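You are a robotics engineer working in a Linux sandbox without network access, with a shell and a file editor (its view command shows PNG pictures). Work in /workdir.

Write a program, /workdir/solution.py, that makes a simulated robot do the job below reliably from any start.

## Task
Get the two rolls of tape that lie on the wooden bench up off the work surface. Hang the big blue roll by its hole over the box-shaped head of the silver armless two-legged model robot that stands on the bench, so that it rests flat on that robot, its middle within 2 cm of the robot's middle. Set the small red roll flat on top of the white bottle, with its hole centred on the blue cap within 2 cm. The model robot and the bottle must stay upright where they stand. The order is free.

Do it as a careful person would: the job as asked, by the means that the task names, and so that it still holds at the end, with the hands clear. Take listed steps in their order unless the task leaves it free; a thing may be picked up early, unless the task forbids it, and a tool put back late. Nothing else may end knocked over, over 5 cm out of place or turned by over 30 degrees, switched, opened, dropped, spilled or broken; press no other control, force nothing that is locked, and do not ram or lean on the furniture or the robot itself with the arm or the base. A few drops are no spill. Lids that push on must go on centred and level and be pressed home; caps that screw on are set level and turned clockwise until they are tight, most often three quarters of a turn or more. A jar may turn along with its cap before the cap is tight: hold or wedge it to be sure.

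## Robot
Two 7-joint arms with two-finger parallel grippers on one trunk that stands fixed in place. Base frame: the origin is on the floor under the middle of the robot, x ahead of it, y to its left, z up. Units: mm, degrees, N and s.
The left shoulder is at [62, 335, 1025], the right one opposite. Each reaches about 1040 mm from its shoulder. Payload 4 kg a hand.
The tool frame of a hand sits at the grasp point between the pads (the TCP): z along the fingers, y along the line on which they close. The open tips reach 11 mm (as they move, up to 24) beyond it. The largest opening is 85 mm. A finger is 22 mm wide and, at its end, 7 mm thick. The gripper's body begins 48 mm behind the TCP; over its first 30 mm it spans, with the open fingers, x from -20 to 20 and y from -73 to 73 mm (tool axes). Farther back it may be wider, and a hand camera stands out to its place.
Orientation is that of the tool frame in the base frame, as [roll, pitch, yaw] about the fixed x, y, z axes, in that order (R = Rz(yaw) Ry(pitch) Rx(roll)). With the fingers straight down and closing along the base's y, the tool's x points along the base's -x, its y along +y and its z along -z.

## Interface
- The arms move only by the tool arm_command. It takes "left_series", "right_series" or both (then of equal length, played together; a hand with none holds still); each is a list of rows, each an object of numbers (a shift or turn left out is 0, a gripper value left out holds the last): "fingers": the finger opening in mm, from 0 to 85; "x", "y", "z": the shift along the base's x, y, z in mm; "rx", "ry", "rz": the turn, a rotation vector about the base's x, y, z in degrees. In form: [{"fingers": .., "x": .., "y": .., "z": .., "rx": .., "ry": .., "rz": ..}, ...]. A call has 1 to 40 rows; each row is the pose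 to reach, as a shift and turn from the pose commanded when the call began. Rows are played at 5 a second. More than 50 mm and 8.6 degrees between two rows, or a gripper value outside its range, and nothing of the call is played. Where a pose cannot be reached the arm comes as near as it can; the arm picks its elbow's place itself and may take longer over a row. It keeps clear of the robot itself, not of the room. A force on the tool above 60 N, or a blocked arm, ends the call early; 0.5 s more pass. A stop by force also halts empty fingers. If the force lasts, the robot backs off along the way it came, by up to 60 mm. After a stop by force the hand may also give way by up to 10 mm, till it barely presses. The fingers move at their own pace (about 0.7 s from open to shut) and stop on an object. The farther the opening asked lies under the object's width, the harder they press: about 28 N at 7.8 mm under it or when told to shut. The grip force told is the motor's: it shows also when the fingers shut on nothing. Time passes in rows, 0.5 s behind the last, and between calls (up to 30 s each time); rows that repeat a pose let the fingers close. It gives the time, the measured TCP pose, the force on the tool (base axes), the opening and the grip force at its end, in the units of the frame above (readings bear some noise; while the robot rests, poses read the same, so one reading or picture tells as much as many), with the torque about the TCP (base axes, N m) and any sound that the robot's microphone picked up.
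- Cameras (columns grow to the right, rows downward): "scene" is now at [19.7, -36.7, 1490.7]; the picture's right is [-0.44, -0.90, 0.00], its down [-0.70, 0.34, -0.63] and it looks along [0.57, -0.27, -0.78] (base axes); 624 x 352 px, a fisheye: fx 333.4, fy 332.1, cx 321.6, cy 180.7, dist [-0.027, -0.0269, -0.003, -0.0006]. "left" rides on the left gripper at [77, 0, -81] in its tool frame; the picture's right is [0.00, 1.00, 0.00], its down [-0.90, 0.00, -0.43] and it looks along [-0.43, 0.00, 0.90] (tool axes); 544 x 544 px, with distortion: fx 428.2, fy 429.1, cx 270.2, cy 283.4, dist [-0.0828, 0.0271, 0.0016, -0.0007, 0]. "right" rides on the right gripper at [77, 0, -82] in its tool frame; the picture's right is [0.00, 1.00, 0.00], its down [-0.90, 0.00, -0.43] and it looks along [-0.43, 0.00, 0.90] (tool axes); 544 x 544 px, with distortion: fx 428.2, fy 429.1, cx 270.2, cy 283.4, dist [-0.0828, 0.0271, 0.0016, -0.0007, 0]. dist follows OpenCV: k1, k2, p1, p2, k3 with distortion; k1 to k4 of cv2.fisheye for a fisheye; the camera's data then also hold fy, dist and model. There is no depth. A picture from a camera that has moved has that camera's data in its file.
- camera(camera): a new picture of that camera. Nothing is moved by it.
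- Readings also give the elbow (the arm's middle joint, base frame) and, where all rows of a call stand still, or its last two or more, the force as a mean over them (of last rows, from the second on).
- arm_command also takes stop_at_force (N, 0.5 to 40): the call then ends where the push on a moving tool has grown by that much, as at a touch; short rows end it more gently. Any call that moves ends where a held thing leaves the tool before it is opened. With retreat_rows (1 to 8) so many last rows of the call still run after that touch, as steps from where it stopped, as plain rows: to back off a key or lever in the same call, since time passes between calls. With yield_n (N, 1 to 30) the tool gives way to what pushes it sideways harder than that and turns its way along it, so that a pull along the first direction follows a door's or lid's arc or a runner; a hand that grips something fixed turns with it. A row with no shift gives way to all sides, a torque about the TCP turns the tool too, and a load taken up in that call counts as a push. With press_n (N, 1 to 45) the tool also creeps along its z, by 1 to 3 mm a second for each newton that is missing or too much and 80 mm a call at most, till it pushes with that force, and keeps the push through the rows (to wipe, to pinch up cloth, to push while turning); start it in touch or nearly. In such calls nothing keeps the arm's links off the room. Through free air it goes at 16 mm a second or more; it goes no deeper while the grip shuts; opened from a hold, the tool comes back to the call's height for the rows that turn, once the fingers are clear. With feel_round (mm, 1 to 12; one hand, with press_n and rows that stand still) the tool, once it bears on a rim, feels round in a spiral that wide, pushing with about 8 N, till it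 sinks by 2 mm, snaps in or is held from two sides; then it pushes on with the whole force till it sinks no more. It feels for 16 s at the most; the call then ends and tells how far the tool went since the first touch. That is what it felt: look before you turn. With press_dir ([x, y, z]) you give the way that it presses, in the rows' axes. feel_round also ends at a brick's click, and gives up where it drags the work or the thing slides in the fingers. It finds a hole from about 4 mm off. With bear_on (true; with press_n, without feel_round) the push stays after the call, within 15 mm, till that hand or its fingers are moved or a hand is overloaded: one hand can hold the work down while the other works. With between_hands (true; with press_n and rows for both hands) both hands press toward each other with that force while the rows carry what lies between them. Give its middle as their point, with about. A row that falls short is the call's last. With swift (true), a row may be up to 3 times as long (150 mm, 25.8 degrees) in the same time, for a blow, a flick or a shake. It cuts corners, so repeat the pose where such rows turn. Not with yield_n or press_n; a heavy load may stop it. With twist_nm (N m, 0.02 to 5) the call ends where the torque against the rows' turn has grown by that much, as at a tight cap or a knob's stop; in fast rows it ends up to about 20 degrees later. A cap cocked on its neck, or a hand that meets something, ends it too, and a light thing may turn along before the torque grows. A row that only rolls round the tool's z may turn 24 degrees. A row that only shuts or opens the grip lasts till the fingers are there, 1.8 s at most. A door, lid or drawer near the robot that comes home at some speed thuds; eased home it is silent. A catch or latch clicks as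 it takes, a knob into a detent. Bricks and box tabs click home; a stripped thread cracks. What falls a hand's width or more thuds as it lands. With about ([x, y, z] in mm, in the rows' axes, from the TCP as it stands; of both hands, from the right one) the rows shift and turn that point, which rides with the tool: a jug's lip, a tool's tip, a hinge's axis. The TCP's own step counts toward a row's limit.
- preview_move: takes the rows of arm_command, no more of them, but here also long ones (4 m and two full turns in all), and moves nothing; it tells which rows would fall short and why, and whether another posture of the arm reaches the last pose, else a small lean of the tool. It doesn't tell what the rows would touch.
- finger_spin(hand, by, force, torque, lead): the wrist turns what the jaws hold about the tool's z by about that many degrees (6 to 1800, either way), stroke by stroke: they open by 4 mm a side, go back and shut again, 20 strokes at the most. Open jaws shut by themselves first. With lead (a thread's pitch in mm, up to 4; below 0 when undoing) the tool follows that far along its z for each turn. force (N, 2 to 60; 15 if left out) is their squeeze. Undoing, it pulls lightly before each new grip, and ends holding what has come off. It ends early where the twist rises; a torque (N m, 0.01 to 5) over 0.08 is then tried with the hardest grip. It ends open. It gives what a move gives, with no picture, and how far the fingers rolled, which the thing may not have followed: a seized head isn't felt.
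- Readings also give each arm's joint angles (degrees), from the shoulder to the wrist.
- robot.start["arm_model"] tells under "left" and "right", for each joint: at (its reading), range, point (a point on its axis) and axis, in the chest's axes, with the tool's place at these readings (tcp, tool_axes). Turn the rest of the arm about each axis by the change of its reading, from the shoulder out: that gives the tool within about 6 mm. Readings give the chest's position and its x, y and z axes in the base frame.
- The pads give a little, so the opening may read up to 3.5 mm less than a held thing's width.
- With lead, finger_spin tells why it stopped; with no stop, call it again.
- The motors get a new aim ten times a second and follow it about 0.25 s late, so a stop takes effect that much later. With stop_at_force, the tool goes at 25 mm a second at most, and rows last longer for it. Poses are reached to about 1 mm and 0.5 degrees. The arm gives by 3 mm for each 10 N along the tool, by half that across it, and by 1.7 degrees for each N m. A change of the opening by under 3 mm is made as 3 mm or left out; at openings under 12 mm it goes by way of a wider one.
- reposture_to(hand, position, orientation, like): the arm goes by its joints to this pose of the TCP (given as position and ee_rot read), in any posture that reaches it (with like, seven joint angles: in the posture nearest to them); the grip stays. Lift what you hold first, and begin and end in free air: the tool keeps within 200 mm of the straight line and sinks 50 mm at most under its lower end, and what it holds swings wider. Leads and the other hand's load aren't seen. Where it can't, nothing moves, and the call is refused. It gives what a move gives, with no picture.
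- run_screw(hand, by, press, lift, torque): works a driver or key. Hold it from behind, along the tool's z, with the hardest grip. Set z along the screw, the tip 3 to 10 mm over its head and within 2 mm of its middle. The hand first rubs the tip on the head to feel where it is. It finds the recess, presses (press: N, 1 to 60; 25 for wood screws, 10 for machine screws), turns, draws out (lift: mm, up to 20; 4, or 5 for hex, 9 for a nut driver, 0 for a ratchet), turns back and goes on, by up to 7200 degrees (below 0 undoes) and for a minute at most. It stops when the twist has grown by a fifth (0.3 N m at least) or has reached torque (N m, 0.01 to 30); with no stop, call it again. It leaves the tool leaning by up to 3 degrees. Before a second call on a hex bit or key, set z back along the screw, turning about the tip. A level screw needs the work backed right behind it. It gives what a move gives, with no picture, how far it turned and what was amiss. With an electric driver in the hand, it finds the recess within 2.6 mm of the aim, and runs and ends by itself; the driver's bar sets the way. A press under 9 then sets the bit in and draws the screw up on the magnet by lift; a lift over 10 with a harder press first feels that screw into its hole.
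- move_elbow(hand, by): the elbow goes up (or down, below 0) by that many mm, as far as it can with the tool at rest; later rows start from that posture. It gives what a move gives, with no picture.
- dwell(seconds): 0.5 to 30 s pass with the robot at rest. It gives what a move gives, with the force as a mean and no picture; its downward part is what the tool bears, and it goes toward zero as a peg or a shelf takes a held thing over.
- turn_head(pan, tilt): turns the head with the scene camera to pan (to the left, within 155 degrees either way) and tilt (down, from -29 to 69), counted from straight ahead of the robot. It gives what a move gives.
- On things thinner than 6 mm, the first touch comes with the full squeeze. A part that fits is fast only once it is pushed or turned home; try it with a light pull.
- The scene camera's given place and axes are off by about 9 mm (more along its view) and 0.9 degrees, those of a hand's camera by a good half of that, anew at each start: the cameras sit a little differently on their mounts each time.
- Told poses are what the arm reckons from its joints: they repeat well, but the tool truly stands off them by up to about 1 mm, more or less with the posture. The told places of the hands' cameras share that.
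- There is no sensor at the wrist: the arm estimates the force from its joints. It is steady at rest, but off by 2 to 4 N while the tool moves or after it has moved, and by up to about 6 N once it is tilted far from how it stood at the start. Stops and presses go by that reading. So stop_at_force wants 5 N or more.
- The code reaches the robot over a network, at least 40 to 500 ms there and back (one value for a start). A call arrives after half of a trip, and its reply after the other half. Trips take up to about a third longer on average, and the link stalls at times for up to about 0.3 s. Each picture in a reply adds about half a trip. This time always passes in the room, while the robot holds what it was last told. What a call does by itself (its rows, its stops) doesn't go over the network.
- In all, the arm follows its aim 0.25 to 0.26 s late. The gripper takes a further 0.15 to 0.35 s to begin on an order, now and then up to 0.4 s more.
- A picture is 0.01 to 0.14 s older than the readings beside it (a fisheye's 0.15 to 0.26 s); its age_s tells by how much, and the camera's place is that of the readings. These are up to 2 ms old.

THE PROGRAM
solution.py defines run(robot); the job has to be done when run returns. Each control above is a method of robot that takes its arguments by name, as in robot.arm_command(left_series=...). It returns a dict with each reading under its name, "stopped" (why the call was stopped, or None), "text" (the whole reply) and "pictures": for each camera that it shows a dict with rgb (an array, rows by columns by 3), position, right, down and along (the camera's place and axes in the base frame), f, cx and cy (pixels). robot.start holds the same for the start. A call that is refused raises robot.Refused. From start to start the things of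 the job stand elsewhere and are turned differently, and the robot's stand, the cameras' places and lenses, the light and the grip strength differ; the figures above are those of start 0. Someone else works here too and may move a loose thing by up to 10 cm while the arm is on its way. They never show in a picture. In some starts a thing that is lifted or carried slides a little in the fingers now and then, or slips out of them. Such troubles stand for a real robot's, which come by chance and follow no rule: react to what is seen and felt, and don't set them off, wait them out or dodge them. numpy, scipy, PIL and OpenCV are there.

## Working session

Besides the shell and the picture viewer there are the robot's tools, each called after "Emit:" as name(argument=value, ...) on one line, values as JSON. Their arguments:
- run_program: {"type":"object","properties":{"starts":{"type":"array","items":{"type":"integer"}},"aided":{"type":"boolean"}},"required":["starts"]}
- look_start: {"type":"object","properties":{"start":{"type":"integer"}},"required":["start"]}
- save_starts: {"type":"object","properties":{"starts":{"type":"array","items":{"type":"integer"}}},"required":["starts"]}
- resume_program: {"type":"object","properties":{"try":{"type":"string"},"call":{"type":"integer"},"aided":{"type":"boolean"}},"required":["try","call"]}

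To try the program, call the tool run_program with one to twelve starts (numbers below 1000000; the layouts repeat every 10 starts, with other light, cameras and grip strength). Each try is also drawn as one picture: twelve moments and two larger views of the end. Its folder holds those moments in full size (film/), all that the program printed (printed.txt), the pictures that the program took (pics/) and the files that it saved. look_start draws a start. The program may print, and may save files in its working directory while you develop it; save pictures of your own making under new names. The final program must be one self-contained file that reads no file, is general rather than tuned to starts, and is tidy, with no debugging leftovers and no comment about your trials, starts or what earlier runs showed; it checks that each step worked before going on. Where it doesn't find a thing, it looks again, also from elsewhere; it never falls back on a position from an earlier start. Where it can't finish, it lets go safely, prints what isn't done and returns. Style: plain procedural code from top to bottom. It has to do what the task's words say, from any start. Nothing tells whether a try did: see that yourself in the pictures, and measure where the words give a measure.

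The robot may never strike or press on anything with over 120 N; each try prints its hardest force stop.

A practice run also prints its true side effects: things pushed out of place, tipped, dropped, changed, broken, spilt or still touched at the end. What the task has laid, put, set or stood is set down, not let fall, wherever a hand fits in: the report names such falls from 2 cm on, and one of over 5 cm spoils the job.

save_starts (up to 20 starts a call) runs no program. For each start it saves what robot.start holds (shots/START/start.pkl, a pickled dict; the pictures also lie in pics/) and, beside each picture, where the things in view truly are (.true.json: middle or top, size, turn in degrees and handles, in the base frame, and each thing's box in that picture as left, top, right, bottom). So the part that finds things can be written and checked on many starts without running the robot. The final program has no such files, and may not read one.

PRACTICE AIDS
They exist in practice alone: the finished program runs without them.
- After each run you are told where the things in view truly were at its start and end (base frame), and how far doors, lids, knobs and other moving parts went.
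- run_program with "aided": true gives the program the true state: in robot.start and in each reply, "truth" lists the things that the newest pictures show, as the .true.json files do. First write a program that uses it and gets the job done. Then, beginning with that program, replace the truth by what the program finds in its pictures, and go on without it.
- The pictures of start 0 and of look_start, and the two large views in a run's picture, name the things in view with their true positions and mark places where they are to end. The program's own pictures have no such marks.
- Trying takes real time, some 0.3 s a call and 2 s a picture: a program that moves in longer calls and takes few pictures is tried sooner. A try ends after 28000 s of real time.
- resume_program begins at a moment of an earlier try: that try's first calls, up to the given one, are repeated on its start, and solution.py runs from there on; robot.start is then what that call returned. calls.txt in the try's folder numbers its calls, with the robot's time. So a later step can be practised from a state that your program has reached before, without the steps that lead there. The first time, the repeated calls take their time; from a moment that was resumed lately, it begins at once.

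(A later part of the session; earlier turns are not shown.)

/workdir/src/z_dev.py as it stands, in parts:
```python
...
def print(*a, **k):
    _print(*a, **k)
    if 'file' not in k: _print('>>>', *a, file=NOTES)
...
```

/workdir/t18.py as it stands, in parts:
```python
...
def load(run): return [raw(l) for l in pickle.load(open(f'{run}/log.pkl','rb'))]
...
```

```bash
cd /workdir && for r in 106 107; do echo == $r; grep "^move\|grip az\|>>>\|seat cost\|^pic" runs/021_start$r/notes.txt | sed -n '21,$p' | sed 's/miss.*j \[/j [/; s/F \[.*\] o/o/' | awk '/^pic/{printf " <%s %s>",$2,$3; next}{printf "\n%s",$0}' | cut -c1-170; echo; done
```

```text
== 106

move t=59 [ 681.9  -78.1 1191.1] via [] j [21 22  0 65  0 53  0] o 85.2  <9 find>
move t=64 [ 520.1 -166.2  856.2] via [] j [ 16  28  -2 135   0 -23   2] o 85.2  <10 find>
  grip az 20 [ -6.7 -45.   16.3] tilt 40 w 21.9 halfway None
move t=74 [ 660.5 -163.9  785.6] via [] j [  9  47  -4 111   6 -17   1] o 44.0  <11 pick_up>
>>> blue roll: it is not where it was
move t=79 [ 680.2  -79.3 1191.3] via [] j [17 22 -7 65  4 52 -2] o 44.0  <12 find>
move t=84 [ 518.6 -167.9  852.8] via [] j [ 20  29   2 135   4 -25  -3] o 44.0  <13 find>
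  grip az -52 [ -6.7 -45.   16.3] tilt 40 w 21.9 halfway None
move t=94 [ 649.8 -208.8  786.3] via [] j [ 65  77  75  87 -47  45 -48] o 44.0  <14 pick_up>
move t=96 [ 650.  -209.2  780.5] via [] j [ 65  78  74  87 -47  44 -48] o 44.0 
move t=99 [ 650.  -209.2  748.5] via [] j [ 65  81  72  87 -49  41 -50] o 44.0  <15 pick_up>
move t=103 [ 650.1 -209.3  786.8] via [] j [ 65  77  74  87 -46  44 -49] o 20.4  <16 pick_up>
  seat cost 0.26 [ 4.5  7.8 12.5] [  -0.    -0.  -172.8] slope 0
move t=115 [ 814.7  -79.  1151.2] via [[650.0, -210.0, 1201.0], [815.0, -79.0, 1201.0]] j [ 36  46  55  40 -48  64  16] o 20.4  <17 set_on>
move t=117 [ 814.2  -79.7 1143.2] via [] j [ 36  46  55  42 -48  64  17] o 20.4  <18 set_on>
move t=119 [ 814.6  -79.3 1129. ] via [] j [ 37  46  54  44 -48  61  19] o 20.4  <19 set_on>
move t=122 [ 814.4  -78.8 1109.1] via [] j [ 38  47  53  48 -48  58  21] o 20.4  <20 set_on>
move t=124 [ 814.6  -78.8 1101.6] via [] j [ 38  47  53  49 -48  58  21] o 20.4 
move t=127 [ 814.   -78.8 1151.1] via [] j [ 34  46  53  38 -46  66  16] o 29.2 
move t=129 [ 675.4  -87.  1204.9] via [] j [ 55  27  60  66 -38  61  23] o 29.2  <21 find>
move t=135 [473.  -34.1 995.4] via [] j [ 69  11  41 122 -48  13  48] o 29.2  <22 find>
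move t=139 [583.5 -34.7 852. ] via [] j [  41   38   25  113 -110   28  119] o 29.2  <23 find>
  grip az 32 [ -4.5 -21.6  21.9] tilt 15 w 18.8 halfway [ 655.8 -139.   751.1]
move t=144 [693.2  36.6 788.1] via [[583.0, -34.0, 903.0], [693.0, 37.0, 903.0]] j [ 47  66  46  56 -52  58  27] o 29.2  <24 pick_up>
move t=146 [691.9  35.1 782.3] via [] j [ 47  67  46  57 -52  57  28] o 29.2 
move t=149 [691.9  35.1 750.3] via [] j [ 46  69  45  57 -53  54  29] o 29.2  <25 pick_up>
move t=153 [692.1  35.  788. ] via [] j [ 46  66  45  55 -50  58  26] o 16.8  <26 pick_up>
move t=156 [ 655.8 -139.   806.1] via [] j [ 41  54  46  85 -55  47  42] o 16.8 
move t=161 [ 655.9 -139.8  751.1] via [] j [ 40  58  42  86 -60  42  46] o 16.8 
move t=164 [ 656.  -139.6  788.9] via [] j [ 41  55  46  85 -57  46  44] o 25.6 
move t=168 [472.1 -31.2 992.2] via [] j [ 73  12  45 122 -55  13  53] o 25.6  <27 find>
move t=171 [ 520.1 -166.2  851.1] via [] j [  54   37   49  136 -132   37  127] o 25.6  <28 find>
  grip az 20 [-4.9  0.  13.4] tilt 45 w 62.0 halfway None
move t=176 [ 649.7 -118.1  779.4] via [] j [  48   57   44  115 -141   41  121] o 84.0  <29 pick_up>
move t=178 [ 648.6 -118.9  774.3] via [] j [  49   58   44  115 -143   42  122] o 84.4 
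move t=181 [ 648.6 -118.9  742.3] via [] j [  49   63   44  114 -146   45  122] o 84.0  <30 pick_up>
move t=185 [ 648.4 -118.1  781. ] via [] j [  49   57   44  115 -142   40  121] o 60.0  <31 pick_up>
  seat cost 0.00 [  0.   0. -20.] [ 0.   0.  36.5] slope 0
move t=190 [582.   49.9 905.7] via [[648.0, -118.0, 956.0], [582.0, 50.0, 956.0]] j [  59   37   35  109 -113   20  104] o 60.0  <32 set_on>
move t=195 [581.2  49.9 897.6] via [] j [  62   39   38  109 -119   20  106] o 60.0  <33 set_on>
move t=201 [581.   50.3 883.8] via [] j [  67   41   40  109 -125   14  103] o 60.0  <34 set_on>
move t=203 [581.   49.7 872.6] via [] j [  70   45   45  110 -130   20  106] o 60.0  <35 set_on>
move t=205 [581.1  50.3 865.4] via [] j [  65   43   39  109 -125   17  102] o 60.0 
move t=208 [581.6  50.3 906.4] via [] j [  57   35   26  106 -111    6   94] o 78.0 
move t=211 [472.4 -32.  972.8] via [] j [ 59  12  28 124 -68   8  68] o 78.0  <36 find>
move t=216 [ 676.   -86.8 1202.6] via [] j [ 53  27  58  66 -37  61  22] o 78.0  <37 find>
move t=222 [474.4 -29.  966.9] via [] j [ 55  13  23 124 -72   7  72] o 78.0  <38 find>
move t=228 [ 590. -130. 1220.] via [[564.0, -29.0, 968.0], [564.0, -29.0, 1220.0]] j [ 73  14  71  78 -25  59  18] o 78.0 
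>>> Done: the blue roll is on the model robot
>>> Done: the red roll is on the bottle

== 107

move t=59 [ 707.5 -205.9 1195.5] via [] j [12 20  2 67 -2 52  2] o 85.2  <9 find>
move t=64 [ 545.5 -215.2  854.8] via [] j [  9  29  -4 133  -2 -22   4] o 85.2  <10 find>
  grip az 14 [-6.7 45.  16.3] tilt 40 w 21.9 halfway None
move t=71 [ 661.3 -140.   788.4] via [] j [ 20  46   1 109 -10 -16   4] o 44.0  <11 pick_up>
move t=73 [ 661.2 -140.7  781.3] via [] j [ 19  47   0 109  -9 -17   4] o 44.0 
move t=76 [ 661.2 -140.7  749.3] via [] j [ 17  52  -1 109 -10 -21   6] o 44.0  <12 pick_up>
move t=80 [ 661.4 -140.5  786.8] via [] j [ 18  46   0 109 -11 -16   7] o 20.4  <13 pick_up>
  seat cost 0.46 [-5.   0.  12.5] [ 0.  0. 85.] slope 0
move t=87 [ 814.6 -139.2 1151.3] via [[661.0, -141.0, 1201.0], [815.0, -139.0, 1201.0]] j [  6  41  -5  39 -12  61  23] o 20.4  <14 set_on>
move t=89 [ 813.8 -139.6 1144.3] via [] j [  6  42  -5  39 -12  62  24] o 20.4  <15 set_on>
move t=91 [ 813.6 -139.4 1129.7] via [] j [  6  42  -5  42 -12  59  25] o 20.4  <16 set_on>
move t=94 [ 813.6 -139.7 1110.1] via [] j [  5  41  -6  47 -13  54  26] o 20.4  <17 set_on>
move t=96 [ 813.9 -139.4 1102.3] via [] j [  5  41  -5  48 -13  53  25] o 20.4 
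move t=99 [ 814.5 -139.3 1151.8] via [] j [  6  42  -5  38 -12  62  23] o 28.8 
move t=101 [ 703.2 -203.1 1206.8] via [] j [13 19  4 66 -3 54  2] o 28.8  <18 find>
move t=106 [605.   -2.5 993.1] via [] j [29 24 -1 99  1 15  0] o 28.8  <19 find>
move t=109 [ 595.6 -103.4  850.3] via [] j [ 21  35  -1 118   1 -13   0] o 28.8  <20 find>
  grip az 84 [-4.9  0.  13.4] tilt 45 w 62.0 halfway None
move t=115 [719.2 -53.7 782.5] via [] j [-17  86 -73  59  38  49  62] o 84.4  <21 pick_up>
move t=117 [717.6 -54.3 774.4] via [] j [-18  86 -73  59  38  49  63] o 84.4 
move t=120 [717.6 -54.3 742.4] via [] j [-17  89 -72  58  38  48  64] o 84.4  <22 pick_up>
move t=124 [716.7 -53.9 781.1] via [] j [-18  86 -73  59  37  49  63] o 61.6  <23 pick_up>
  seat cost 0.00 [  0.   0. -20.] [ 0.   0.  31.6] slope 0
move t=129 [718.   67.6 907.3] via [[717.0, -54.0, 957.0], [718.0, 68.0, 957.0]] j [ 25  46 -10  81  38   9 -32] o 61.6  <24 set_on>
move t=131 [717.1  66.8 899.5] via [] j [ 24  46  -9  82  38   7 -32] o 61.6  <25 set_on>
move t=133 [716.7  67.4 885.3] via [] j [ 26  48  -6  82  37   5 -34] o 61.6  <26 set_on>
move t=135 [716.5  67.4 873.8] via [] j [ 29  48  -2  84  36   2 -36] o 61.6  <27 set_on>
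move t=137 [716.9  67.2 866.5] via [] j [ 27  49  -6  82  37   4 -34] o 61.6 
move t=140 [717.   67.6 907.5] via [] j [ 24  46 -12  81  36  10 -31] o 78.4 
move t=142 [600.5  -4.  974.1] via [] j [ 17  27 -19 101  35  14 -31] o 78.4  <28 find>
move t=147 [ 704.3 -202.5 1205.3] via [] j [ -8  23 -31  64  18  55 -10] o 78.4  <29 find>
move t=152 [601.7  -3.  972.1] via [] j [ 18  27 -17 101  34  14 -31] o 78.4  <30 find>
move t=156 [ 590. -130. 1220.] via [] j [ -7  11 -35  76  11  56  -8] o 78.4 
>>> Done: the blue roll is on the model robot
>>> Done: the red roll is on the bottle
```

```bash
cd /workdir && grep -A32 "halfway \[" runs/021_start106/notes.txt | cut -c1-190; python - <<'EOF'
import pickle
s=pickle.load(open('/workdir/shots/0/start.pkl','rb'))
print([j['range'] for j in s['arm_model']['right']['joints']] if 'joints' in s['arm_model']['right'] else s['arm_model']['right'])
EOF
```

```text
  grip az 32 [ -4.5 -21.6  21.9] tilt 15 w 18.8 halfway [ 655.8 -139.   751.1]
move t=144 [693.2  36.6 788.1] via [[583.0, -34.0, 903.0], [693.0, 37.0, 903.0]] miss [ 0.2 -0.  -0.4] j [ 47  66  46  56 -52  58  27] F [1.1, 0.0, 0.5] o 29.2 
pic 24 pick_up
    stay red roll True [(0.61, 101)] [684.2  55.8 728.4] [ 1.4  0.9 -0. ] err [ 0.2 -0.2 -0.6]
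move t=146 [691.9  35.1 782.3] via [] miss [-0.5  0.1  0.3] j [ 47  67  46  57 -52  57  28] F [0.6, -0.4, 1.4] o 29.2 
move t=149 [691.9  35.1 750.3] via [] miss [-0.3  0.1 -0.5] j [ 46  69  45  57 -53  54  29] F [-0.2, -0.4, 0.9] o 29.2 
pic 25 pick_up
    stay red roll True [(0.58, 94)] [684.4  55.8 728.9] [-0.2 -0.5 -0. ] err [ 0.4 -0.2 -0.1]
move t=153 [692.1  35.  788. ] via [] miss [-0.1  0.3  1. ] j [ 46  66  45  55 -50  58  26] F [0.1, -0.3, 0.2] o 16.8 
pic 26 pick_up
    fit red roll [(0.71, 96)] [684.2  56.1 767.4] [ 1.6  0.3 32.1] err [ 0.2  0.1 -0.6]
    hold [ -1.1 -21.8  21.9] tilt 14.5 droop 1.8 depth 12.9
move t=156 [ 655.8 -139.   806.1] via [] miss [ 0.1 -0.8 -0.8] j [ 41  54  46  85 -55  47  42] F [0.2, 0.1, 1.5] o 16.8 
move t=161 [ 655.9 -139.8  751.1] via [] miss [ 0.1  0.2 -0.2] j [ 40  58  42  86 -60  42  46] F [0.3, -0.7, 1.4] o 16.8 
move t=164 [ 656.  -139.6  788.9] via [] miss [-0.1  0.3  0.3] j [ 41  55  46  85 -57  46  44] F [0.3, -0.1, -0.4] o 25.6 
move t=168 [472.1 -31.2 992.2] via [] miss [-0.7 -0.  -0.7] j [ 73  12  45 122 -55  13  53] F [-0.7, -1.0, 1.2] o 25.6 
pic 27 find
    fit bottle [(0.81, 58)] [588.5  54.8 864.3] [-0. -0. -0.] err [ 3.5  2.8 70.3]
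move t=171 [ 520.1 -166.2  851.1] via [] miss [ 0.7 -0.4  0.9] j [  54   37   49  136 -132   37  127] F [1.1, -0.7, 0.4] o 25.6 
pic 28 find
    fit red roll [(0.64, 139)] [ 654.4 -116.4  728. ] [0.5 0.8 0. ] err [ 2.4  1.6 -1. ]
  grip az 20 [-4.9  0.  13.4] tilt 45 w 62.0 halfway None
move t=176 [ 649.7 -118.1  779.4] via [] miss [-0.1  0.1  0. ] j [  48   57   44  115 -141   41  121] F [0.9, -1.4, 0.1] o 84.0 
pic 29 pick_up
    stay red roll True [(0.64, 138)] [ 653.2 -117.2  728.9] [-3.6  1.3 -0. ] err [ 1.2  0.8 -0.1]
move t=178 [ 648.6 -118.9  774.3] via [] miss [ 0.  -1.  -0.1] j [  49   58   44  115 -143   42  122] F [0.1, -0.8, 1.4] o 84.4 
move t=181 [ 648.6 -118.9  742.3] via [] miss [-0.3  0.8  0.3] j [  49   63   44  114 -146   45  122] F [0.0, -0.7, 1.1] o 84.0 
pic 30 pick_up
    stay red roll True [(0.71, 154)] [ 653.1 -117.6  729. ] [ 0.6  1.2 -0. ] err [ 1.1  0.4 -0. ]
move t=185 [ 648.4 -118.1  781. ] via [] miss [ 0.1 -0.4 -0.6] j [  49   57   44  115 -142   40  121] F [1.2, -0.1, 1.1] o 60.0 
pic 31 pick_up
    fit red roll [(0.75, 147)] [ 653.1 -116.6  766.1] [ 0.3 -0.3 19.9] err [ 1.1  0.4 -0.9]
    hold [-6.6 -0.2 13.6] tilt 44.6 droop 0.3 depth 15.5
{'at': [31.29, 3.09, -0.02, 75.39, 0.0, 101.54, 148.69], 'range': [[-175.0, 175.0], [-126.0, 126.0], [-175.0, 175.0], [2.0, 145.0], [-175.0, 175.0], [-117.0, 117.0], [-175.0, 175.0]], 'point': [[60.0, -330.0, -128.4], [62.8, -334.6, 0.0], [75.8, -334.2, 210.1], [82.2, -322.8, 420.1], [253.3, -211.2, 461.8], [341.9, -157.2, 482.9], [341.8, -157.0, 315.5]], 'axis': [[0.0, 0.0, 1.0], [-0.5194, 0.8546, 0.0], [-0.046, -0.028, -0.9986], [-0.5197, 0.8544, 0.0], [-0.8371, -0.5092, -0.1997], [-0.5197, 0.8543, 0.0001], [0.0003, 0.0002, 1.0]], 'slides': [False, False, False, False, False, False, False], 'tcp':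 [341.7, -157.0, 173.4], 'tool_axes': [[-1.0, 0.0, 0.0003], [0.0, 1.0, -0.0001], [-0.0003, -0.0002, -1.0]]}
```

```bash
cd /workdir && grep "^move\|grip az\|>>>\|seat cost\|^pic\|hold\|stay" runs/021_start126/notes.txt | sed -n '21,$p' | sed 's/miss.*j \[/j [/; s/F \[.*\] o/o/' | awk '/^pic/{printf " <%s %s>",$2,$3; next}{printf "\n%s",$0}' | cut -c1-150 | head -150
```

```text
move t=52 [ 679.5  -79.  1192. ] via [] j [21 21  0 65  0 52  0] o 85.0  <9 find>
move t=58 [ 518.6 -166.8  854.2] via [] j [ 17  28  -1 135   0 -24   0] o 85.0  <10 find>
  grip az -10 [ -6.7 -45.   16.3] tilt 40 w 21.9 halfway None
move t=64 [ 635.1 -163.1  787.2] via [] j [ 45  49  26 111 -39 -10  -2] o 44.4  <11 pick_up>
    stay blue roll True [(0.77, 119)] [ 649.4 -119.9  733.3] [-0.4  0.3  0. ] err [-0.6  0.1  1.3]
move t=66 [ 635.1 -163.1  781.6] via [] j [ 45  49  26 111 -39 -10  -2] o 44.4 
move t=69 [ 635.1 -163.1  749.6] via [] j [ 42  53  21 110 -38 -15  -4] o 44.4  <12 pick_up>
    stay blue roll True [(0.74, 89)] [ 649.3 -120.1  732.7] [0.3 0.3 0. ] err [-0.7 -0.1  0.7]
move t=72 [ 635.7 -163.5  787.3] via [] j [ 46  49  26 110 -39  -9  -2] o 8.4 stopped in row 6 (right hand): the held 
>>> blue roll: it slipped out of the fingers
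move t=77 [ 679.1  -79.4 1191.3] via [] j [ 44  23  38  67 -24  55  15] o 8.4  <13 find>
move t=83 [ 517.5 -168.7  854.8] via [] j [ -4  32 -30 134 -29 -28  35] o 8.4  <14 find>
  grip az 20 [ -6.7 -45.   16.3] tilt 40 w 21.9 halfway None
move t=89 [ 664.4 -168.4  786.7] via [] j [ -3  49 -23 110 -26 -20  42] o 43.8  <15 pick_up>
    stay blue roll True [(0.8, 122)] [ 655.3 -123.9  733.4] [-0.5  0.7  0. ] err [-0.7  0.1  1.4]
move t=90 [ 664.1 -168.6  781.7] via [] j [ -3  50 -23 110 -26 -20  42] o 43.8 
move t=93 [ 664.1 -168.6  749.7] via [] j [ -3  55 -24 109 -24 -23  41] o 43.8  <16 pick_up>
    stay blue roll True [(0.78, 96)] [ 655.4 -123.9  732.5] [0.  0.5 0. ] err [-0.6  0.1  0.5]
move t=97 [ 664.1 -168.7  788.2] via [] j [ -2  49 -22 110 -26 -19  41] o 20.3  <17 pick_up>
    hold [ -6.2 -46.2  18.6] tilt 39.8 droop 1.1 depth 18.4
  seat cost 0.19 [ 1.8  6.8 12.5] [  -0.    -0.  -177.9] slope 0
move t=105 [ 812.1  -78.7 1151.4] via [[664.0, -169.0, 1201.0], [812.0, -79.0, 1201.0]] j [ 30  44  32  36 -22  63   1] o 19.2  <18 set_on>
    hold [ -3.6 -46.7  22.8] tilt 29.0 droop 1.8 depth 15.2
    stay model robot True [(0.93, 86)] [ 809.1  -25.7 1069.9] [  -0.2    0.2 -169.6] err [ -0.9  -2.7 172.9]
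move t=108 [ 811.2  -79.4 1147.4] via [] j [ 21  57  47   2 -41  89  -4] o 19.2  <19 set_on>
    hold [ -3.5 -47.1  22.7] tilt 28.9 droop 1.7 depth 15.4
    stay model robot True [(0.84, 135)] [ 809.   -25.5 1069.9] [  -0.2    0.2 -170.1] err [ -1.   -2.5 172.9]
move t=109 [ 810.7  -79.5 1133.2] via [] j [ 21  57  49   2 -43  89  -4] o 19.2 
move t=110 [ 808.7  -80.2 1155.2] via [] j [ 21  57  49   1 -43  90  -5] o 19.2 
move t=112 [ 691.   -74.4 1205.6] via [] j [ 44  32  50  50 -34  73  16] o 18.5  <20 set_on/find>
    hold [ -3.2 -46.5  25.9] tilt 22.2 droop 0.9 depth 12.5
move t=119 [ 664.1 -168.6  804.7] via [] j [-11  51 -36 109 -45 -23  66] o 17.8 
move t=123 [ 664.2 -168.5  749.7] via [] j [-12  56 -37 109 -40 -27  64] o 17.8 stopped in row 15 (right hand): the forc
move t=126 [ 664.4 -169.   809.4] via [] j [-10  50 -35 109 -45 -21  65] o 29.7 
>>> blue roll: it needs another grip
move t=131 [ 679.3  -79.4 1191.2] via [] j [ 50  25  48  67 -31  56  19] o 29.7  <21 find>
move t=136 [ 529.4 -166.9  871.5] via [] j [-12  33 -41 131 -44 -27  51] o 29.7  <22 find>
  grip az 19 [ -6.7 -45.   16.3] tilt 40 w 21.9 halfway None
move t=143 [ 676.9 -166.8  786.9] via [] j [ -7  52 -30 107 -39 -21  58] o 44.4  <23 pick_up>
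    stay blue roll True [(0.71, 108)] [ 667.8 -122.5  733.3] [-0.5  0.8  0. ] err [-0.2  0.5  1.3]
move t=144 [ 676.4 -167.2  781.7] via [] j [ -7  53 -31 107 -38 -22  58] o 44.4 
move t=147 [ 676.4 -167.2  749.7] via [] j [ -8  58 -32 107 -36 -26  58] o 44.4  <24 pick_up>
    stay blue roll True [(0.81, 101)] [ 667.7 -122.5  732.9] [0.1 0.2 0. ] err [-0.3  0.5  0.9]
move t=151 [ 675.8 -167.5  788.2] via [] j [ -7  52 -29 107 -41 -20  59] o 20.3  <25 pick_up>
    hold [ -6.3 -45.5  18.1] tilt 39.8 droop 1.0 depth 18.9
  seat cost 0.24 [ 1.8  6.8 12.5] [  -0.    -0.  -177.8] slope 0
move t=159 [ 812.2  -77.8 1151. ] via [[676.0, -167.0, 1201.0], [812.0, -78.0, 1201.0]] j [ 34  46  47  36 -36  65   5] o 19.9  <26 set_on>
    hold [ -6.2 -45.5  17.9] tilt 39.8 droop 1.1 depth 18.9
    stay model robot True [(0.81, 70)] [ 809.1  -25.6 1070. ] [  -0.3    0.2 -169.8] err [ -0.9  -2.6 173. ]
move t=161 [ 811.8  -78.2 1143. ] via [] j [ 35  46  47  38 -36  64   6] o 19.9  <27 set_on>
    hold [ -6.2 -44.9  18.4] tilt 39.7 droop 1.1 depth 18.5
    stay model robot True [(0.8, 69)] [ 809.1  -25.9 1070. ] [  -0.3    0.2 -169.8] err [ -0.9  -2.9 173. ]
move t=163 [ 811.4  -77.9 1129.3] via [] j [ 36  45  46  42 -36  60   8] o 19.9  <28 set_on>
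    hold [ -6.5 -45.2  18.2] tilt 39.7 droop 1.3 depth 18.4
move t=166 [ 811.8  -78.  1109.5] via [] j [ 37  46  46  46 -35  57   8] o 19.9  <29 set_on>
    hold [ -6.5 -45.5  18.5] tilt 39.5 droop 1.1 depth 18.3
move t=167 [ 811.8  -78.5 1102.1] via [] j [ 37  45  46  48 -36  55   9] o 19.9 
move t=171 [ 812.   -78.8 1151.6] via [] j [ 34  46  46  37 -35  65   5] o 29.0 
move t=173 [ 678.   -86.  1204.4] via [] j [ 48  24  47  65 -29  58  18] o 29.0  <30 find>
move t=177 [472.1 -30.9 992.6] via [] j [ 59  10  27 122 -38  10  38] o 29.0  <31 find>
move t=181 [574.6 -42.3 836. ] via [] j [-10  51 -47 118 -31 -25  65] o 29.0  <32 find>
  grip az 32 [ -4.5 -21.6  21.9] tilt 15 w 18.8 halfway [ 654.4 -139.8  752.3]
move t=187 [692.   36.  789.2] via [[575.0, -42.0, 886.0], [692.0, 36.0, 886.0]] j [ 41  62  28  56 -33  52  19] o 29.0  <33 pick_up>
    stay red roll True [(0.83, 144)] [683.9  56.  729.6] [ 0.7 -0.2  0. ] err [-0.1 -0.   0.6]
move t=188 [691.6  35.3 783.6] via [] j [ 41  63  28  56 -33  51  19] o 29.0 
move t=191 [691.6  35.3 751.6] via [] j [ 40  65  27  57 -33  48  20] o 29.0  <34 pick_up>
    stay red roll True [(0.81, 134)] [683.8  55.6 729.6] [ 0.3 -0.4  0. ] err [-0.2 -0.4  0.6]
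move t=195 [692.   35.  790.5] via [] j [ 41  62  29  56 -33  52  20] o 16.8  <35 pick_up>
    hold [ -2.  -21.9  23.2] tilt 14.7 droop 0.8 depth 11.9
move t=198 [ 654.4 -139.8  807.3] via [] j [ 33  49  29  85 -37  39  30] o 16.8 
move t=202 [ 654.5 -140.   752.3] via [] j [ 31  53  25  86 -39  33  33] o 16.8 
move t=206 [ 654.1 -140.   789.5] via [] j [ 32  50  27  85 -37  37  30] o 25.5 
move t=210 [470.9 -32.  993.4] via [] j [ 54  10  21 122 -33  10  34] o 25.5  <36 find>
move t=213 [ 517.9 -166.9  851. ] via [] j [ -2  33 -28 134 -27 -28  33] o 25.5  <37 find>
  grip az 20 [-4.9  0.  13.4] tilt 45 w 62.0 halfway None
move t=218 [ 646.4 -118.9  780.8] via [] j [  2  52 -24 114 -23 -32  35] o 84.3  <38 pick_up>
    stay red roll True [(0.74, 159)] [ 651.4 -117.3  729.8] [ 4.4 -4.6  0.1] err [0.4 0.7 0.8]
move t=219 [ 645.7 -120.   774.6] via [] j [ -4  58 -30 117 -13 -43  31] o 84.3 
move t=222 [ 645.7 -120.   742.6] via [] j [ -3  63 -29 116 -10 -47  31] o 84.3  <39 pick_up>
    stay red roll True [(0.82, 167)] [ 650.7 -117.9  729.1] [0.  0.1 0.1] err [-0.3  0.1  0.1]
move t=226 [ 645.2 -119.9  780.6] via [] j [ -3  57 -30 118 -13 -43  32] o 48.3 stopped in row 6 (right hand): the held 
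>>> red roll: it slipped out of the fingers
move t=230 [471.1 -31.9 992.6] via [] j [ 54  10  21 122 -33   9  34] o 48.3  <40 find>
move t=233 [ 518.5 -166.4  851.1] via [] j [ -1  32 -27 135 -25 -28  30] o 48.3  <41 find>
  grip az 20 [-4.9  0.  13.4] tilt 45 w 62.0 halfway None
move t=238 [ 645.7 -117.4  780.5] via [] j [  3  52 -23 114 -23 -32  34] o 84.3  <42 pick_up>
    stay red roll True [(0.76, 164)] [ 650.2 -116.2  729.4] [ 0.8 -0.2  0. ] err [-0.8 -0.2  0.4]
move t=239 [ 645.5 -117.9  774.8] via [] j [  2  53 -24 114 -21 -32  33] o 84.3 
move t=243 [ 645.5 -117.9  742.8] via [] j [  2  58 -24 113 -18 -37  32] o 84.3  <43 pick_up>
    stay red roll True [(0.87, 177)] [ 650.  -116.3  729.1] [ 0.3 -0.   0. ] err [-1.  -0.3  0.1]
move t=246 [ 645.1 -117.8  780.7] via [] j [  3  52 -23 114 -21 -33  33] o 59.8  <44 pick_up>
    hold [-6.1 -0.3 12.9] tilt 45.3 droop 0.3 depth 16.3
  seat cost 0.00 [  0.   0. -20.] [ 0.   0.  36.5] slope 0
move t=249 [581.1  49.3 906.1] via [[645.0, -118.0, 956.0], [581.0, 49.0, 956.0]] j [  2  40 -22 114 -23 -19  34] o 48.3 stopped in row 7 (right hand)
>>> red roll: it slipped out of the fingers
move t=252 [471.3 -31.8 992.6] via [] j [ 49  10  16 122 -25   9  25] o 48.3  <45 find>
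move t=255 [ 516.7 -164.6  851. ] via [] j [  0  31 -24 134 -22 -26  27] o 48.3  <46 find>
  grip az 20 [-4.9  0.  13.4] tilt 45 w 62.0 halfway None
move t=259 [ 651.8 -118.4  780.5] via [] j [  5  51 -20 113 -20 -30  30] o 84.3  <47 pick_up>
    stay red roll True [(0.61, 132)] [ 656.3 -116.8  729.4] [ 1.8 -1.4  0. ] err [0.3 0.2 0.4]
move t=261 [ 651.7 -118.5  774.8] via [] j [  4  52 -21 113 -19 -31  30] o 84.3 
move t=264 [ 651.7 -118.5  742.8] via [] j [  4  57 -21 112 -17 -35  29] o 84.3  <48 pick_up>
    stay red roll True [(0.9, 183)] [ 655.9 -117.2  729.2] [0.4 0.  0. ] err [-0.1 -0.2  0.2]
move t=268 [ 651.2 -118.1  781.1] via [] j [  4  51 -20 113 -19 -30  29] o 61.2  <49 pick_up>
    hold [-6.8 -0.2 13.3] tilt 45.0 droop 0.4 depth 15.5
  seat cost 0.00 [  0.   0. -20.] [ 0.   0.  36.5] slope 0
move t=273 [581.2  49.6 906.7] via [[652.0, -119.0, 957.0], [581.0, 50.0, 957.0]] j [ 32  34  -5 108 -22  -7  24] o 61.2  <50 set_on>
    hold [-6.  -0.2 13.3] tilt 45.2 droop 0.6 depth 16.1
    stay bottle True [(0.99, 71)] [584.6  52.  870.9] [0. 0. 0.] err [-0.4 -0.  76.9]
move t=275 [580.5  48.8 898.1] via [] j [ 29  35  -9 108 -25  -9  28] o 61.2  <51 set_on>
    hold [-6.2 -0.5 13.5] tilt 44.8 droop 0.7 depth 15.9
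    stay bottle True [(0.92, 66)] [584.6  52.  870.9] [ 0.   0.  -1.4] err [-0.4 -0.  76.9]
move t=277 [580.6  48.8 884.4] via [] j [ 30  36  -8 109 -26 -12  27] o 61.2  <52 set_on>
    hold [-7.   0.  13.4] tilt 45.0 droop 0.1 depth 15.4
move t=280 [580.9  49.4 873.4] via [] j [ 30  38  -9 109 -25 -14  27] o 61.2  <53 set_on>
    hold [-6.8 -0.1 13.5] tilt 44.8 droop -0.0 depth 15.4
move t=281 [580.8  49.2 865.8] via [] j [ 29  39 -10 109 -24 -14  26] o 60.5 
move t=284 [580.2  49.1 906.8] via [] j [ 32  33  -5 108 -27  -7  27] o 78.4 
move t=287 [470.5 -32.2 973. ] via [] j [ 38  12   3 123 -26   4  26] o 78.4  <54 find>
move t=291 [ 678.4  -86.2 1204.4] via [] j [ 37  22  27  65 -16  55  11] o 78.4  <55 find>
move t=296 [472.2 -30.3 969.6] via [] j [ 38  13   3 123 -25   4  26] o 78.0  <56 find>
move t=301 [ 590. -130. 1220.] via [[563.0, -30.0, 969.0], [563.0, -30.0, 1220.0]] j [47  8 32 78 -8 56  5] o 78.4 
>>> Done: the blue roll is on the model robot
>>> Done: the red roll is on the bottle
```

```bash
cd /workdir && ls && cat build.sh && wc -l src/*.py && cat src/a_head.py src/b_see.py
```

```text
__pycache__
build.sh
dev.py
final_v1.py
lib0.py
lib1.py
montage.py
pics
runs
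sheet.py
shots
show.py
slides.py
solution.py
src
src_v1
src_v2
src_v3
start0
stereo_t.py
t1.py
t10.py
t11.py
t12.py
t13.py
t14.py
t15.py
t16.py
t17.py
t18.py
t19.py
t2.py
t20.py
t21.py
t22.py
t23.py
t3.py
t4.py
t5.py
t6.py
t7.py
t8.py
t9.py
v
worlds.pkl
zoom.py
#!/bin/bash
cd /workdir; cat src/a_head.py src/b_see.py src/c_search.py src/d_plan.py src/e_act.py > solution.py
[ "$1" = dev ] && cat src/z_dev.py >> solution.py
python -m py_compile solution.py && wc -l solution.py
  130 src/a_head.py
  202 src/b_see.py
  145 src/c_search.py
  203 src/d_plan.py
  315 src/e_act.py
   44 src/x_collect.py
   22 src/y_force.py
   58 src/z_dev.py
 1119 total
"""Hang the blue roll over the model robot's head and set the red roll on the bottle.

The right arm does the work with its fingers tilted forward and its camera on top,
so that the camera looks straight down on what the fingers hold.

Units are mm and degrees. A pose is a pair (position, rotation matrix).
"""
import itertools
from functools import partial

import cv2
import numpy as np
from scipy.ndimage import uniform_filter1d
from scipy.optimize import least_squares
from scipy.spatial import cKDTree
from scipy.spatial.transform import Rotation

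UP = np.array([0.0, 0.0, 1.0])
LEVEL = np.eye(3)

# For every thing, 'level' is the height of its origin over the bench, and 'spread' is how far a guess
# of its pose may be off (shifts, turns). A sighting needs a 'share' of its edge points in view to
# match, and at 'least' so many. A roll's origin is its middle; 'outer', 'core' and 'hole' are radii.
ROLL = {'spread': (6, 6, 6, 6, 6, 0.01), 'share': 0.44, 'least': 45}
BLUE = dict(ROLL, name='blue roll', colour='blue', level=12.5, height=25.0, outer=56.0, core=41.0, hole=38.0)
RED = dict(ROLL, name='red roll', colour='red', level=9.5, height=19.0, outer=31.0, core=20.5, hole=17.3)

# The bottle's origin is the top of its cap, the model's is the top of its shoulder plate.
# A roll rests with its middle 'seat' over that origin, and is free of the stand 'rise' higher up.
BOTTLE = dict(name='bottle', spread=(6, 6, 2, 0.01, 0.01, 0.01), share=0.52, least=35,
              level=151.0, outer=28.0, seat=-20.0, rise=29.5)
MODEL = dict(name='model robot', spread=(6, 6, 3, 0.1, 0.1, 4), share=0.52, least=100,
             level=350.0, outer=73.0, seat=12.5, rise=38.0)
JOBS = ((BLUE, MODEL), (RED, BOTTLE))
THINGS = (BLUE, RED, BOTTLE, MODEL)

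# Ways to hold a roll: by its wall (side -1 or 1) or across (side 0), with the pads 'depth' down it
# and 'play' between them beforehand. The snug way needs the least room, but only serves to shift a roll.
GRIPS = {'blue roll': dict(tilts=(40, 45, 50, 55), sides=(-1, 1), depth=20, play=22),
         'red roll': dict(tilts=(45, 35, 25), sides=(0,), depth=15.2, play=22),
         'snug': dict(tilts=(35, 25, 15, 5), sides=(-1, 1), depth=12, play=10)}

CAP_RADIUS = 14.5
CAP_HEIGHT = 20.0
PLATE = np.array([[30.2, -66], [30.2, 66], [-30.2, 66], [-30.2, -66]])
PLATE_THICKNESS = 3.0
HEAD_PROFILE = np.array([[-18, 6], [19.3, 11], [22.3, 28.5], [12, 36.8], [-17.9, 33.6]])
HEAD_HALF_WIDTH = 19.0

# The arm and the hand.
SHOULDER = np.array([62.0, -335.0, 1025.0])
UPPER_ARM, FOREARM, FOLDED_SPAN, WRIST_TO_TCP = 421.0, 314.0, 248.0, 310.0
CAMERA = np.array([77.0, 0.0, -82.0])
FULL_OPENING = 85.0
FINGER_HALF_WIDTH = 11.0


class Trouble(Exception):
    """A step did not go as planned."""


# ---------------------------------------------------------------- geometry

def turn(vector):
    return Rotation.from_rotvec(vector, degrees=True).as_matrix()


def turn_between(start, end):
    return Rotation.from_matrix(end @ start.T).as_rotvec(degrees=True)


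def bearing(point):
    """The azimuth of a point as seen from the shoulder."""
    return np.degrees(np.arctan2(point[1] - SHOULDER[1], point[0] - SHOULDER[0]))


def lean(rotation):
    return np.degrees(np.arccos(np.clip(rotation[2, 2], -1, 1)))


def tool_axes(azimuth, tilt):
    """Fingers tilted from straight down toward an azimuth, closing level, camera on top."""
    return turn(azimuth * UP) @ turn([0, -tilt, 0]) @ np.diag([1.0, -1.0, -1.0])


def apply(pose, points):
    return np.asarray(points) @ pose[1].T + pose[0]


def compose(outer, inner):
    return apply(outer, inner[0]), outer[1] @ inner[1]


def invert(pose):
    return -pose[0] @ pose[1], pose[1].T


def raised(pose, height):
    return pose[0] + height * UP, pose[1]


def distance(a, b):
    return float(np.linalg.norm(np.subtract(a, b)))


def circle(radius, z, count=72):
    angles = np.linspace(0, 2 * np.pi, count, endpoint=False)
    return np.column_stack([radius * np.cos(angles), radius * np.sin(angles), np.zeros(count) + z])


def segment(start, end, step=2.5):
    count = max(3, int(distance(start, end) / step))
    return np.linspace(start, end, count + 2)[1:-1]


def tip_reach(opening):
    """How far the finger tips stand beyond the TCP."""
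    return 24 - 13 * (np.clip(opening, 0, FULL_OPENING) / FULL_OPENING) ** 2.3


def finger_pieces(opening):
    """The corners of the fingers' pads and links, as four convex pieces in the tool's axes."""
    inner, tip = opening / 2, tip_reach(opening)
    pad = [(11, inner, tip), (11, inner + 7, tip), (8, inner + 14, tip - 7),
           (14, inner, tip - 38), (14, inner + 16, tip - 38)]
    links = [(14, inner, tip - 37), (14, inner + 33, tip - 42), (20, 8, -55), (20, 70, -55)]
    return [np.array([(sign * x, side * y, z) for x, y, z in piece for sign in (-1, 1)])
            for piece in (pad, links) for side in (-1, 1)]


# ---------------------------------------------------------------- pictures

def project(picture, points):
    local = apply(invert(picture['pose']), points)
    depth = np.maximum(local[..., 2], 1e-3)
    x, y = np.clip(local[..., 0] / depth, -2, 2), np.clip(local[..., 1] / depth, -2, 2)
    k1, k2, p1, p2, k3 = picture['dist']
    r2 = x * x + y * y
    scale = 1 + r2 * (k1 + r2 * (k2 + r2 * k3))
    u = x * scale + 2 * p1 * x * y + p2 * (r2 + 2 * x * x)
    v = y * scale + 2 * p2 * x * y + p1 * (r2 + 2 * y * y)
    return np.stack([u * picture['f'] + picture['cx'], v * picture['fy'] + picture['cy']], -1)


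def sample(image, pixels):
    return cv2.remap(image, pixels.astype(np.float32), None, cv2.INTER_LINEAR)


def colour_maps(rgb):
    """Log colour, darkness, blueness and redness. Their steps hardly depend on the light."""
    rgb = cv2.GaussianBlur(rgb.astype(np.float32), (0, 0), 0.8) + 6
    red, green, blue = rgb.transpose(2, 0, 1)
    return {'any': np.log(rgb), 'dark': -np.log(rgb.mean(axis=2)),
            'blue': 2 * (blue - red) / (blue + red), 'red': 2 * (red - green) / (red + green)}


def hull_mask(picture, points):
    hull = cv2.convexHull(np.int32(np.round(project(picture, points))))
    return cv2.fillConvexPoly(np.zeros(picture['rgb'].shape[:2], np.uint8), hull, 1) > 0


def roll_mask(picture, roll, pose):
    faces = (-roll['height'] / 2, roll['height'] / 2)
    lower, upper = (hull_mask(picture, apply(pose, circle(roll['hole'], z))) for z in faces)
    rims = np.vstack([circle(roll['outer'], z) for z in faces])
    return hull_mask(picture, apply(pose, rims)) & ~(lower & upper)


def without(picture, mask):
    """The picture with the masked pixels, and those next to them, no longer counted as free."""
    rest = cv2.erode(np.float32(~mask), np.ones((7, 7), np.uint8), borderValue=0)
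    return dict(picture, free=picture['free'] * rest)


def without_pegs(picture, poses):
    """The picture without the cap and the head, whose edges could be taken for those of a roll's hole."""
    cap = np.vstack([circle(CAP_RADIUS + 1, z) for z in (0, -CAP_HEIGHT)])
    head = [(x, y, z) for x, z in HEAD_PROFILE for y in (-HEAD_HALF_WIDTH, HEAD_HALF_WIDTH)]
    for stand, peg in ((BOTTLE, cap), (MODEL, head)):
        if stand['name'] in poses:
            points = apply(poses[stand['name']], peg)
            if apply(invert(picture['pose']), points)[:, 2].min() > 30:
                picture = without(picture, hull_mask(picture, points))
    return picture


def prepared(picture, mount):
    """Add the camera's true pose, the colour maps and the pixels that the fingers leave free."""
    axes = np.column_stack([picture['right'], picture['down'], picture['along']])
    told = np.array(picture['position']), Rotation.from_matrix(axes).as_matrix()
    picture = dict(picture, pose=compose(told, mount), maps=colour_maps(picture['rgb']), free=1)
    fingers = [hull_mask(picture, apply(picture['hand'], piece))
               for piece in finger_pieces(picture['opening'])]
    return without(picture, np.any(fingers, axis=0))


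# ---------------------------------------------------------------- outlines
# An outline lists the edges of a thing as seen from an eye point, in the thing's own axes.
# An edge is (points, map). The map is higher on the left of the edge, going along the points.

def cylinder_rim(radius, top, bottom, eye):
    """The top rim where the wall is turned away from the eye, else the bottom rim."""
    rim = circle(radius, top)
    rim[rim[:, :2] @ eye[:2] > radius ** 2, 2] = bottom
    return rim


def roll_outline(roll, eye):
    top = roll['height'] / 2
    return [(cylinder_rim(roll['outer'], top, -top, eye), roll['colour']),
            (circle(roll['core'], top)[::-1], roll['colour']),
            (cylinder_rim(roll['hole'], -top, top, eye), 'any')]


def model_outline(eye):
    edges = []
    for start, end in zip(PLATE, np.roll(PLATE, -1, axis=0)):
        middle = (start + end) / 2
        z = -PLATE_THICKNESS if middle @ (eye[:2] - middle) > 0 else 0
        edges.append(segment(np.r_[start, z], np.r_[end, z]))
    following = np.roll(HEAD_PROFILE, -1, axis=0)
    outward = (following - HEAD_PROFILE) @ [[0, -1], [1, 0]]
    facing = np.sum(outward * (eye[[0, 2]] - HEAD_PROFILE), axis=1) > 0
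    for k, ((x, z), (next_x, next_z)) in enumerate(zip(HEAD_PROFILE, following)):
        if facing[k] or facing[k - 1]:
            edges.append(segment([x, -HEAD_HALF_WIDTH, z], [x, HEAD_HALF_WIDTH, z]))
        for y in (-HEAD_HALF_WIDTH, HEAD_HALF_WIDTH):
            if facing[k] or y * (eye[1] - y) > 0:
                edges.append(segment([x, y, z], [next_x, y, next_z]))
    return [(edge, 'any') for edge in edges]


def thing_outline(thing, eye):
    if thing is MODEL:
        return model_outline(eye)
    if thing is BOTTLE:
        return [(cylinder_rim(CAP_RADIUS, 0, -CAP_HEIGHT, eye), 'blue')]
    return roll_outline(thing, eye)


def finger_outline(eye):
    """The pads of the fully open hand, in the tool's axes."""
    y, tip, x = FULL_OPENING / 2, tip_reach(FULL_OPENING), FINGER_HALF_WIDTH
    lines = [([-x, y, -16], [-x, y, tip - 6]), ([5 - x, y, tip], [x - 5, y, tip]),
             ([x - 1.5, y + 1, tip - 1.5], [x - 1.5, y + 6, tip - 1.5]),
             ([x, y + 6.6, tip - 5], [x, y + 6.6, tip - 10])]
    right = [segment(end, start, 0.7) for start, end in lines]
    left = [line[::-1] * [1, -1, 1] for line in right]
    return [(line, 'dark') for line in right + left]


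# ---------------------------------------------------------------- fitting

def find_edges(picture, points, channel, reach):
    """Search across a projected edge, `reach` pixels each way, for the steepest step.

    Gives the pixels found, the edge's normals, which points are in view and which show a step.
    """
    pixels = project(picture, points)
    along = np.gradient(pixels, axis=0)
    normals = along @ [[0, -1], [1, 0]] / (np.linalg.norm(along, axis=1, keepdims=True) + 1e-9)
    offsets = np.arange(-reach - 1.0, reach + 1.1, 0.5)
    strips = pixels[:, None] + offsets[:, None] * normals[:, None]
    profiles = uniform_filter1d(sample(picture['maps'][channel], strips), 3, axis=0)
    steps = profiles[:, 4:] - profiles[:, :-4]
    if channel == 'any':
        steps = np.sqrt(np.mean(steps ** 2, axis=2))
    offsets = offsets[2:-2]
    best = np.argmax((steps * np.exp(-0.5 * (offsets / reach) ** 2))[:, 1:-1], axis=1) + 1
    before, peak, after = (steps[np.arange(len(best)), best + k] for k in (-1, 0, 1))
    fine = np.clip((after - before) / np.maximum(2 * (2 * peak - before - after), 1e-6), -1, 1)
    found = pixels + (offsets[best] + 0.5 * fine)[:, None] * normals
    in_view = sample(picture['free'], np.stack([pixels, found], 1)).min(axis=1) > 0.99
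    return found, normals, in_view, in_view & (peak > 0.04) & (peak >= np.maximum(before, after))


def fit_pose(pictures, outline, guess, spread):
    """Move a thing's pose until its outline lies on the edges in the pictures.

    `spread` tells how far the guess may be off: three shifts and three turns, in its own axes.
    Gives the pose, the share of the edge points in view that match, and how many they are.
    """
    def moved(change):
        return compose(guess, (change[:3], turn(change[3:])))

    def misses(change):
        pose = moved(change)
        return np.concatenate([np.sum((project(picture, apply(pose, points)) - found) * normals, axis=1)
                               for picture, points, found, normals in matches])

    def residuals(change, tolerance):
        miss = misses(change) / tolerance
        return np.r_[np.sign(miss) * np.sqrt(np.log1p(miss ** 2)), change / spread]

    change = np.zeros(6)
    widest = max(spread[0] * pictures[0]['f'] / distance(pictures[0]['pose'][0], guess[0]), 6)
    for reach in [*np.round(np.geomspace(widest, 3, 4)), 3]:
        pose, matches, in_view = moved(change), [], 0
        for picture in pictures:
            parts = []
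            for points, channel in outline(apply(invert(pose), picture['pose'][0])):
                found, normals, shown, good = find_edges(picture, apply(pose, points), channel, reach)
                parts.append((points[good], found[good], normals[good]))
                in_view += shown.sum()
            matches.append((picture, *map(np.vstack, zip(*parts))))
        if len(misses(change)) < 12:
            return guess, 0.0, 0
        change = least_squares(residuals, change, x_scale=spread, args=(reach / 4,), max_nfev=25).x
    matched = int(np.sum(np.abs(misses(change)) < 1.4))
    return moved(change), matched / in_view, matched


def fit_thing(thing, pictures, guess, spread):
    """Fit a thing's pose. A roll's coloured edges go first, as its hole's two rims are easily mixed up."""
    if 'colour' in thing:
        guess = fit_pose(pictures, lambda eye: roll_outline(thing, eye)[:2], guess, spread)[0]
    return fit_pose(pictures, partial(thing_outline, thing), guess, spread)


def calibrate(pictures):
    """How the camera sits on its mount, going by where it sees the open fingers, or None."""
    mean = dict(pictures[0], rgb=np.mean([picture['rgb'] for picture in pictures], axis=0))
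    mean = dict(prepared(mean, (np.zeros(3), LEVEL)), free=np.ones(mean['rgb'].shape[:2], np.float32))
    fits = [fit_pose([mean], finger_outline, mean['hand'], (off, off, off, 0.3, 0.3, 0.3))
            for off in (5, 8, 12, 16)]
    seen, share, _ = max(fits, key=lambda fit: fit[1])
    if share < 0.5:
        return None
    camera_on_hand = compose(invert(seen), mean['pose'])
    return compose(invert(mean['pose']), compose(mean['hand'], camera_on_hand))
```

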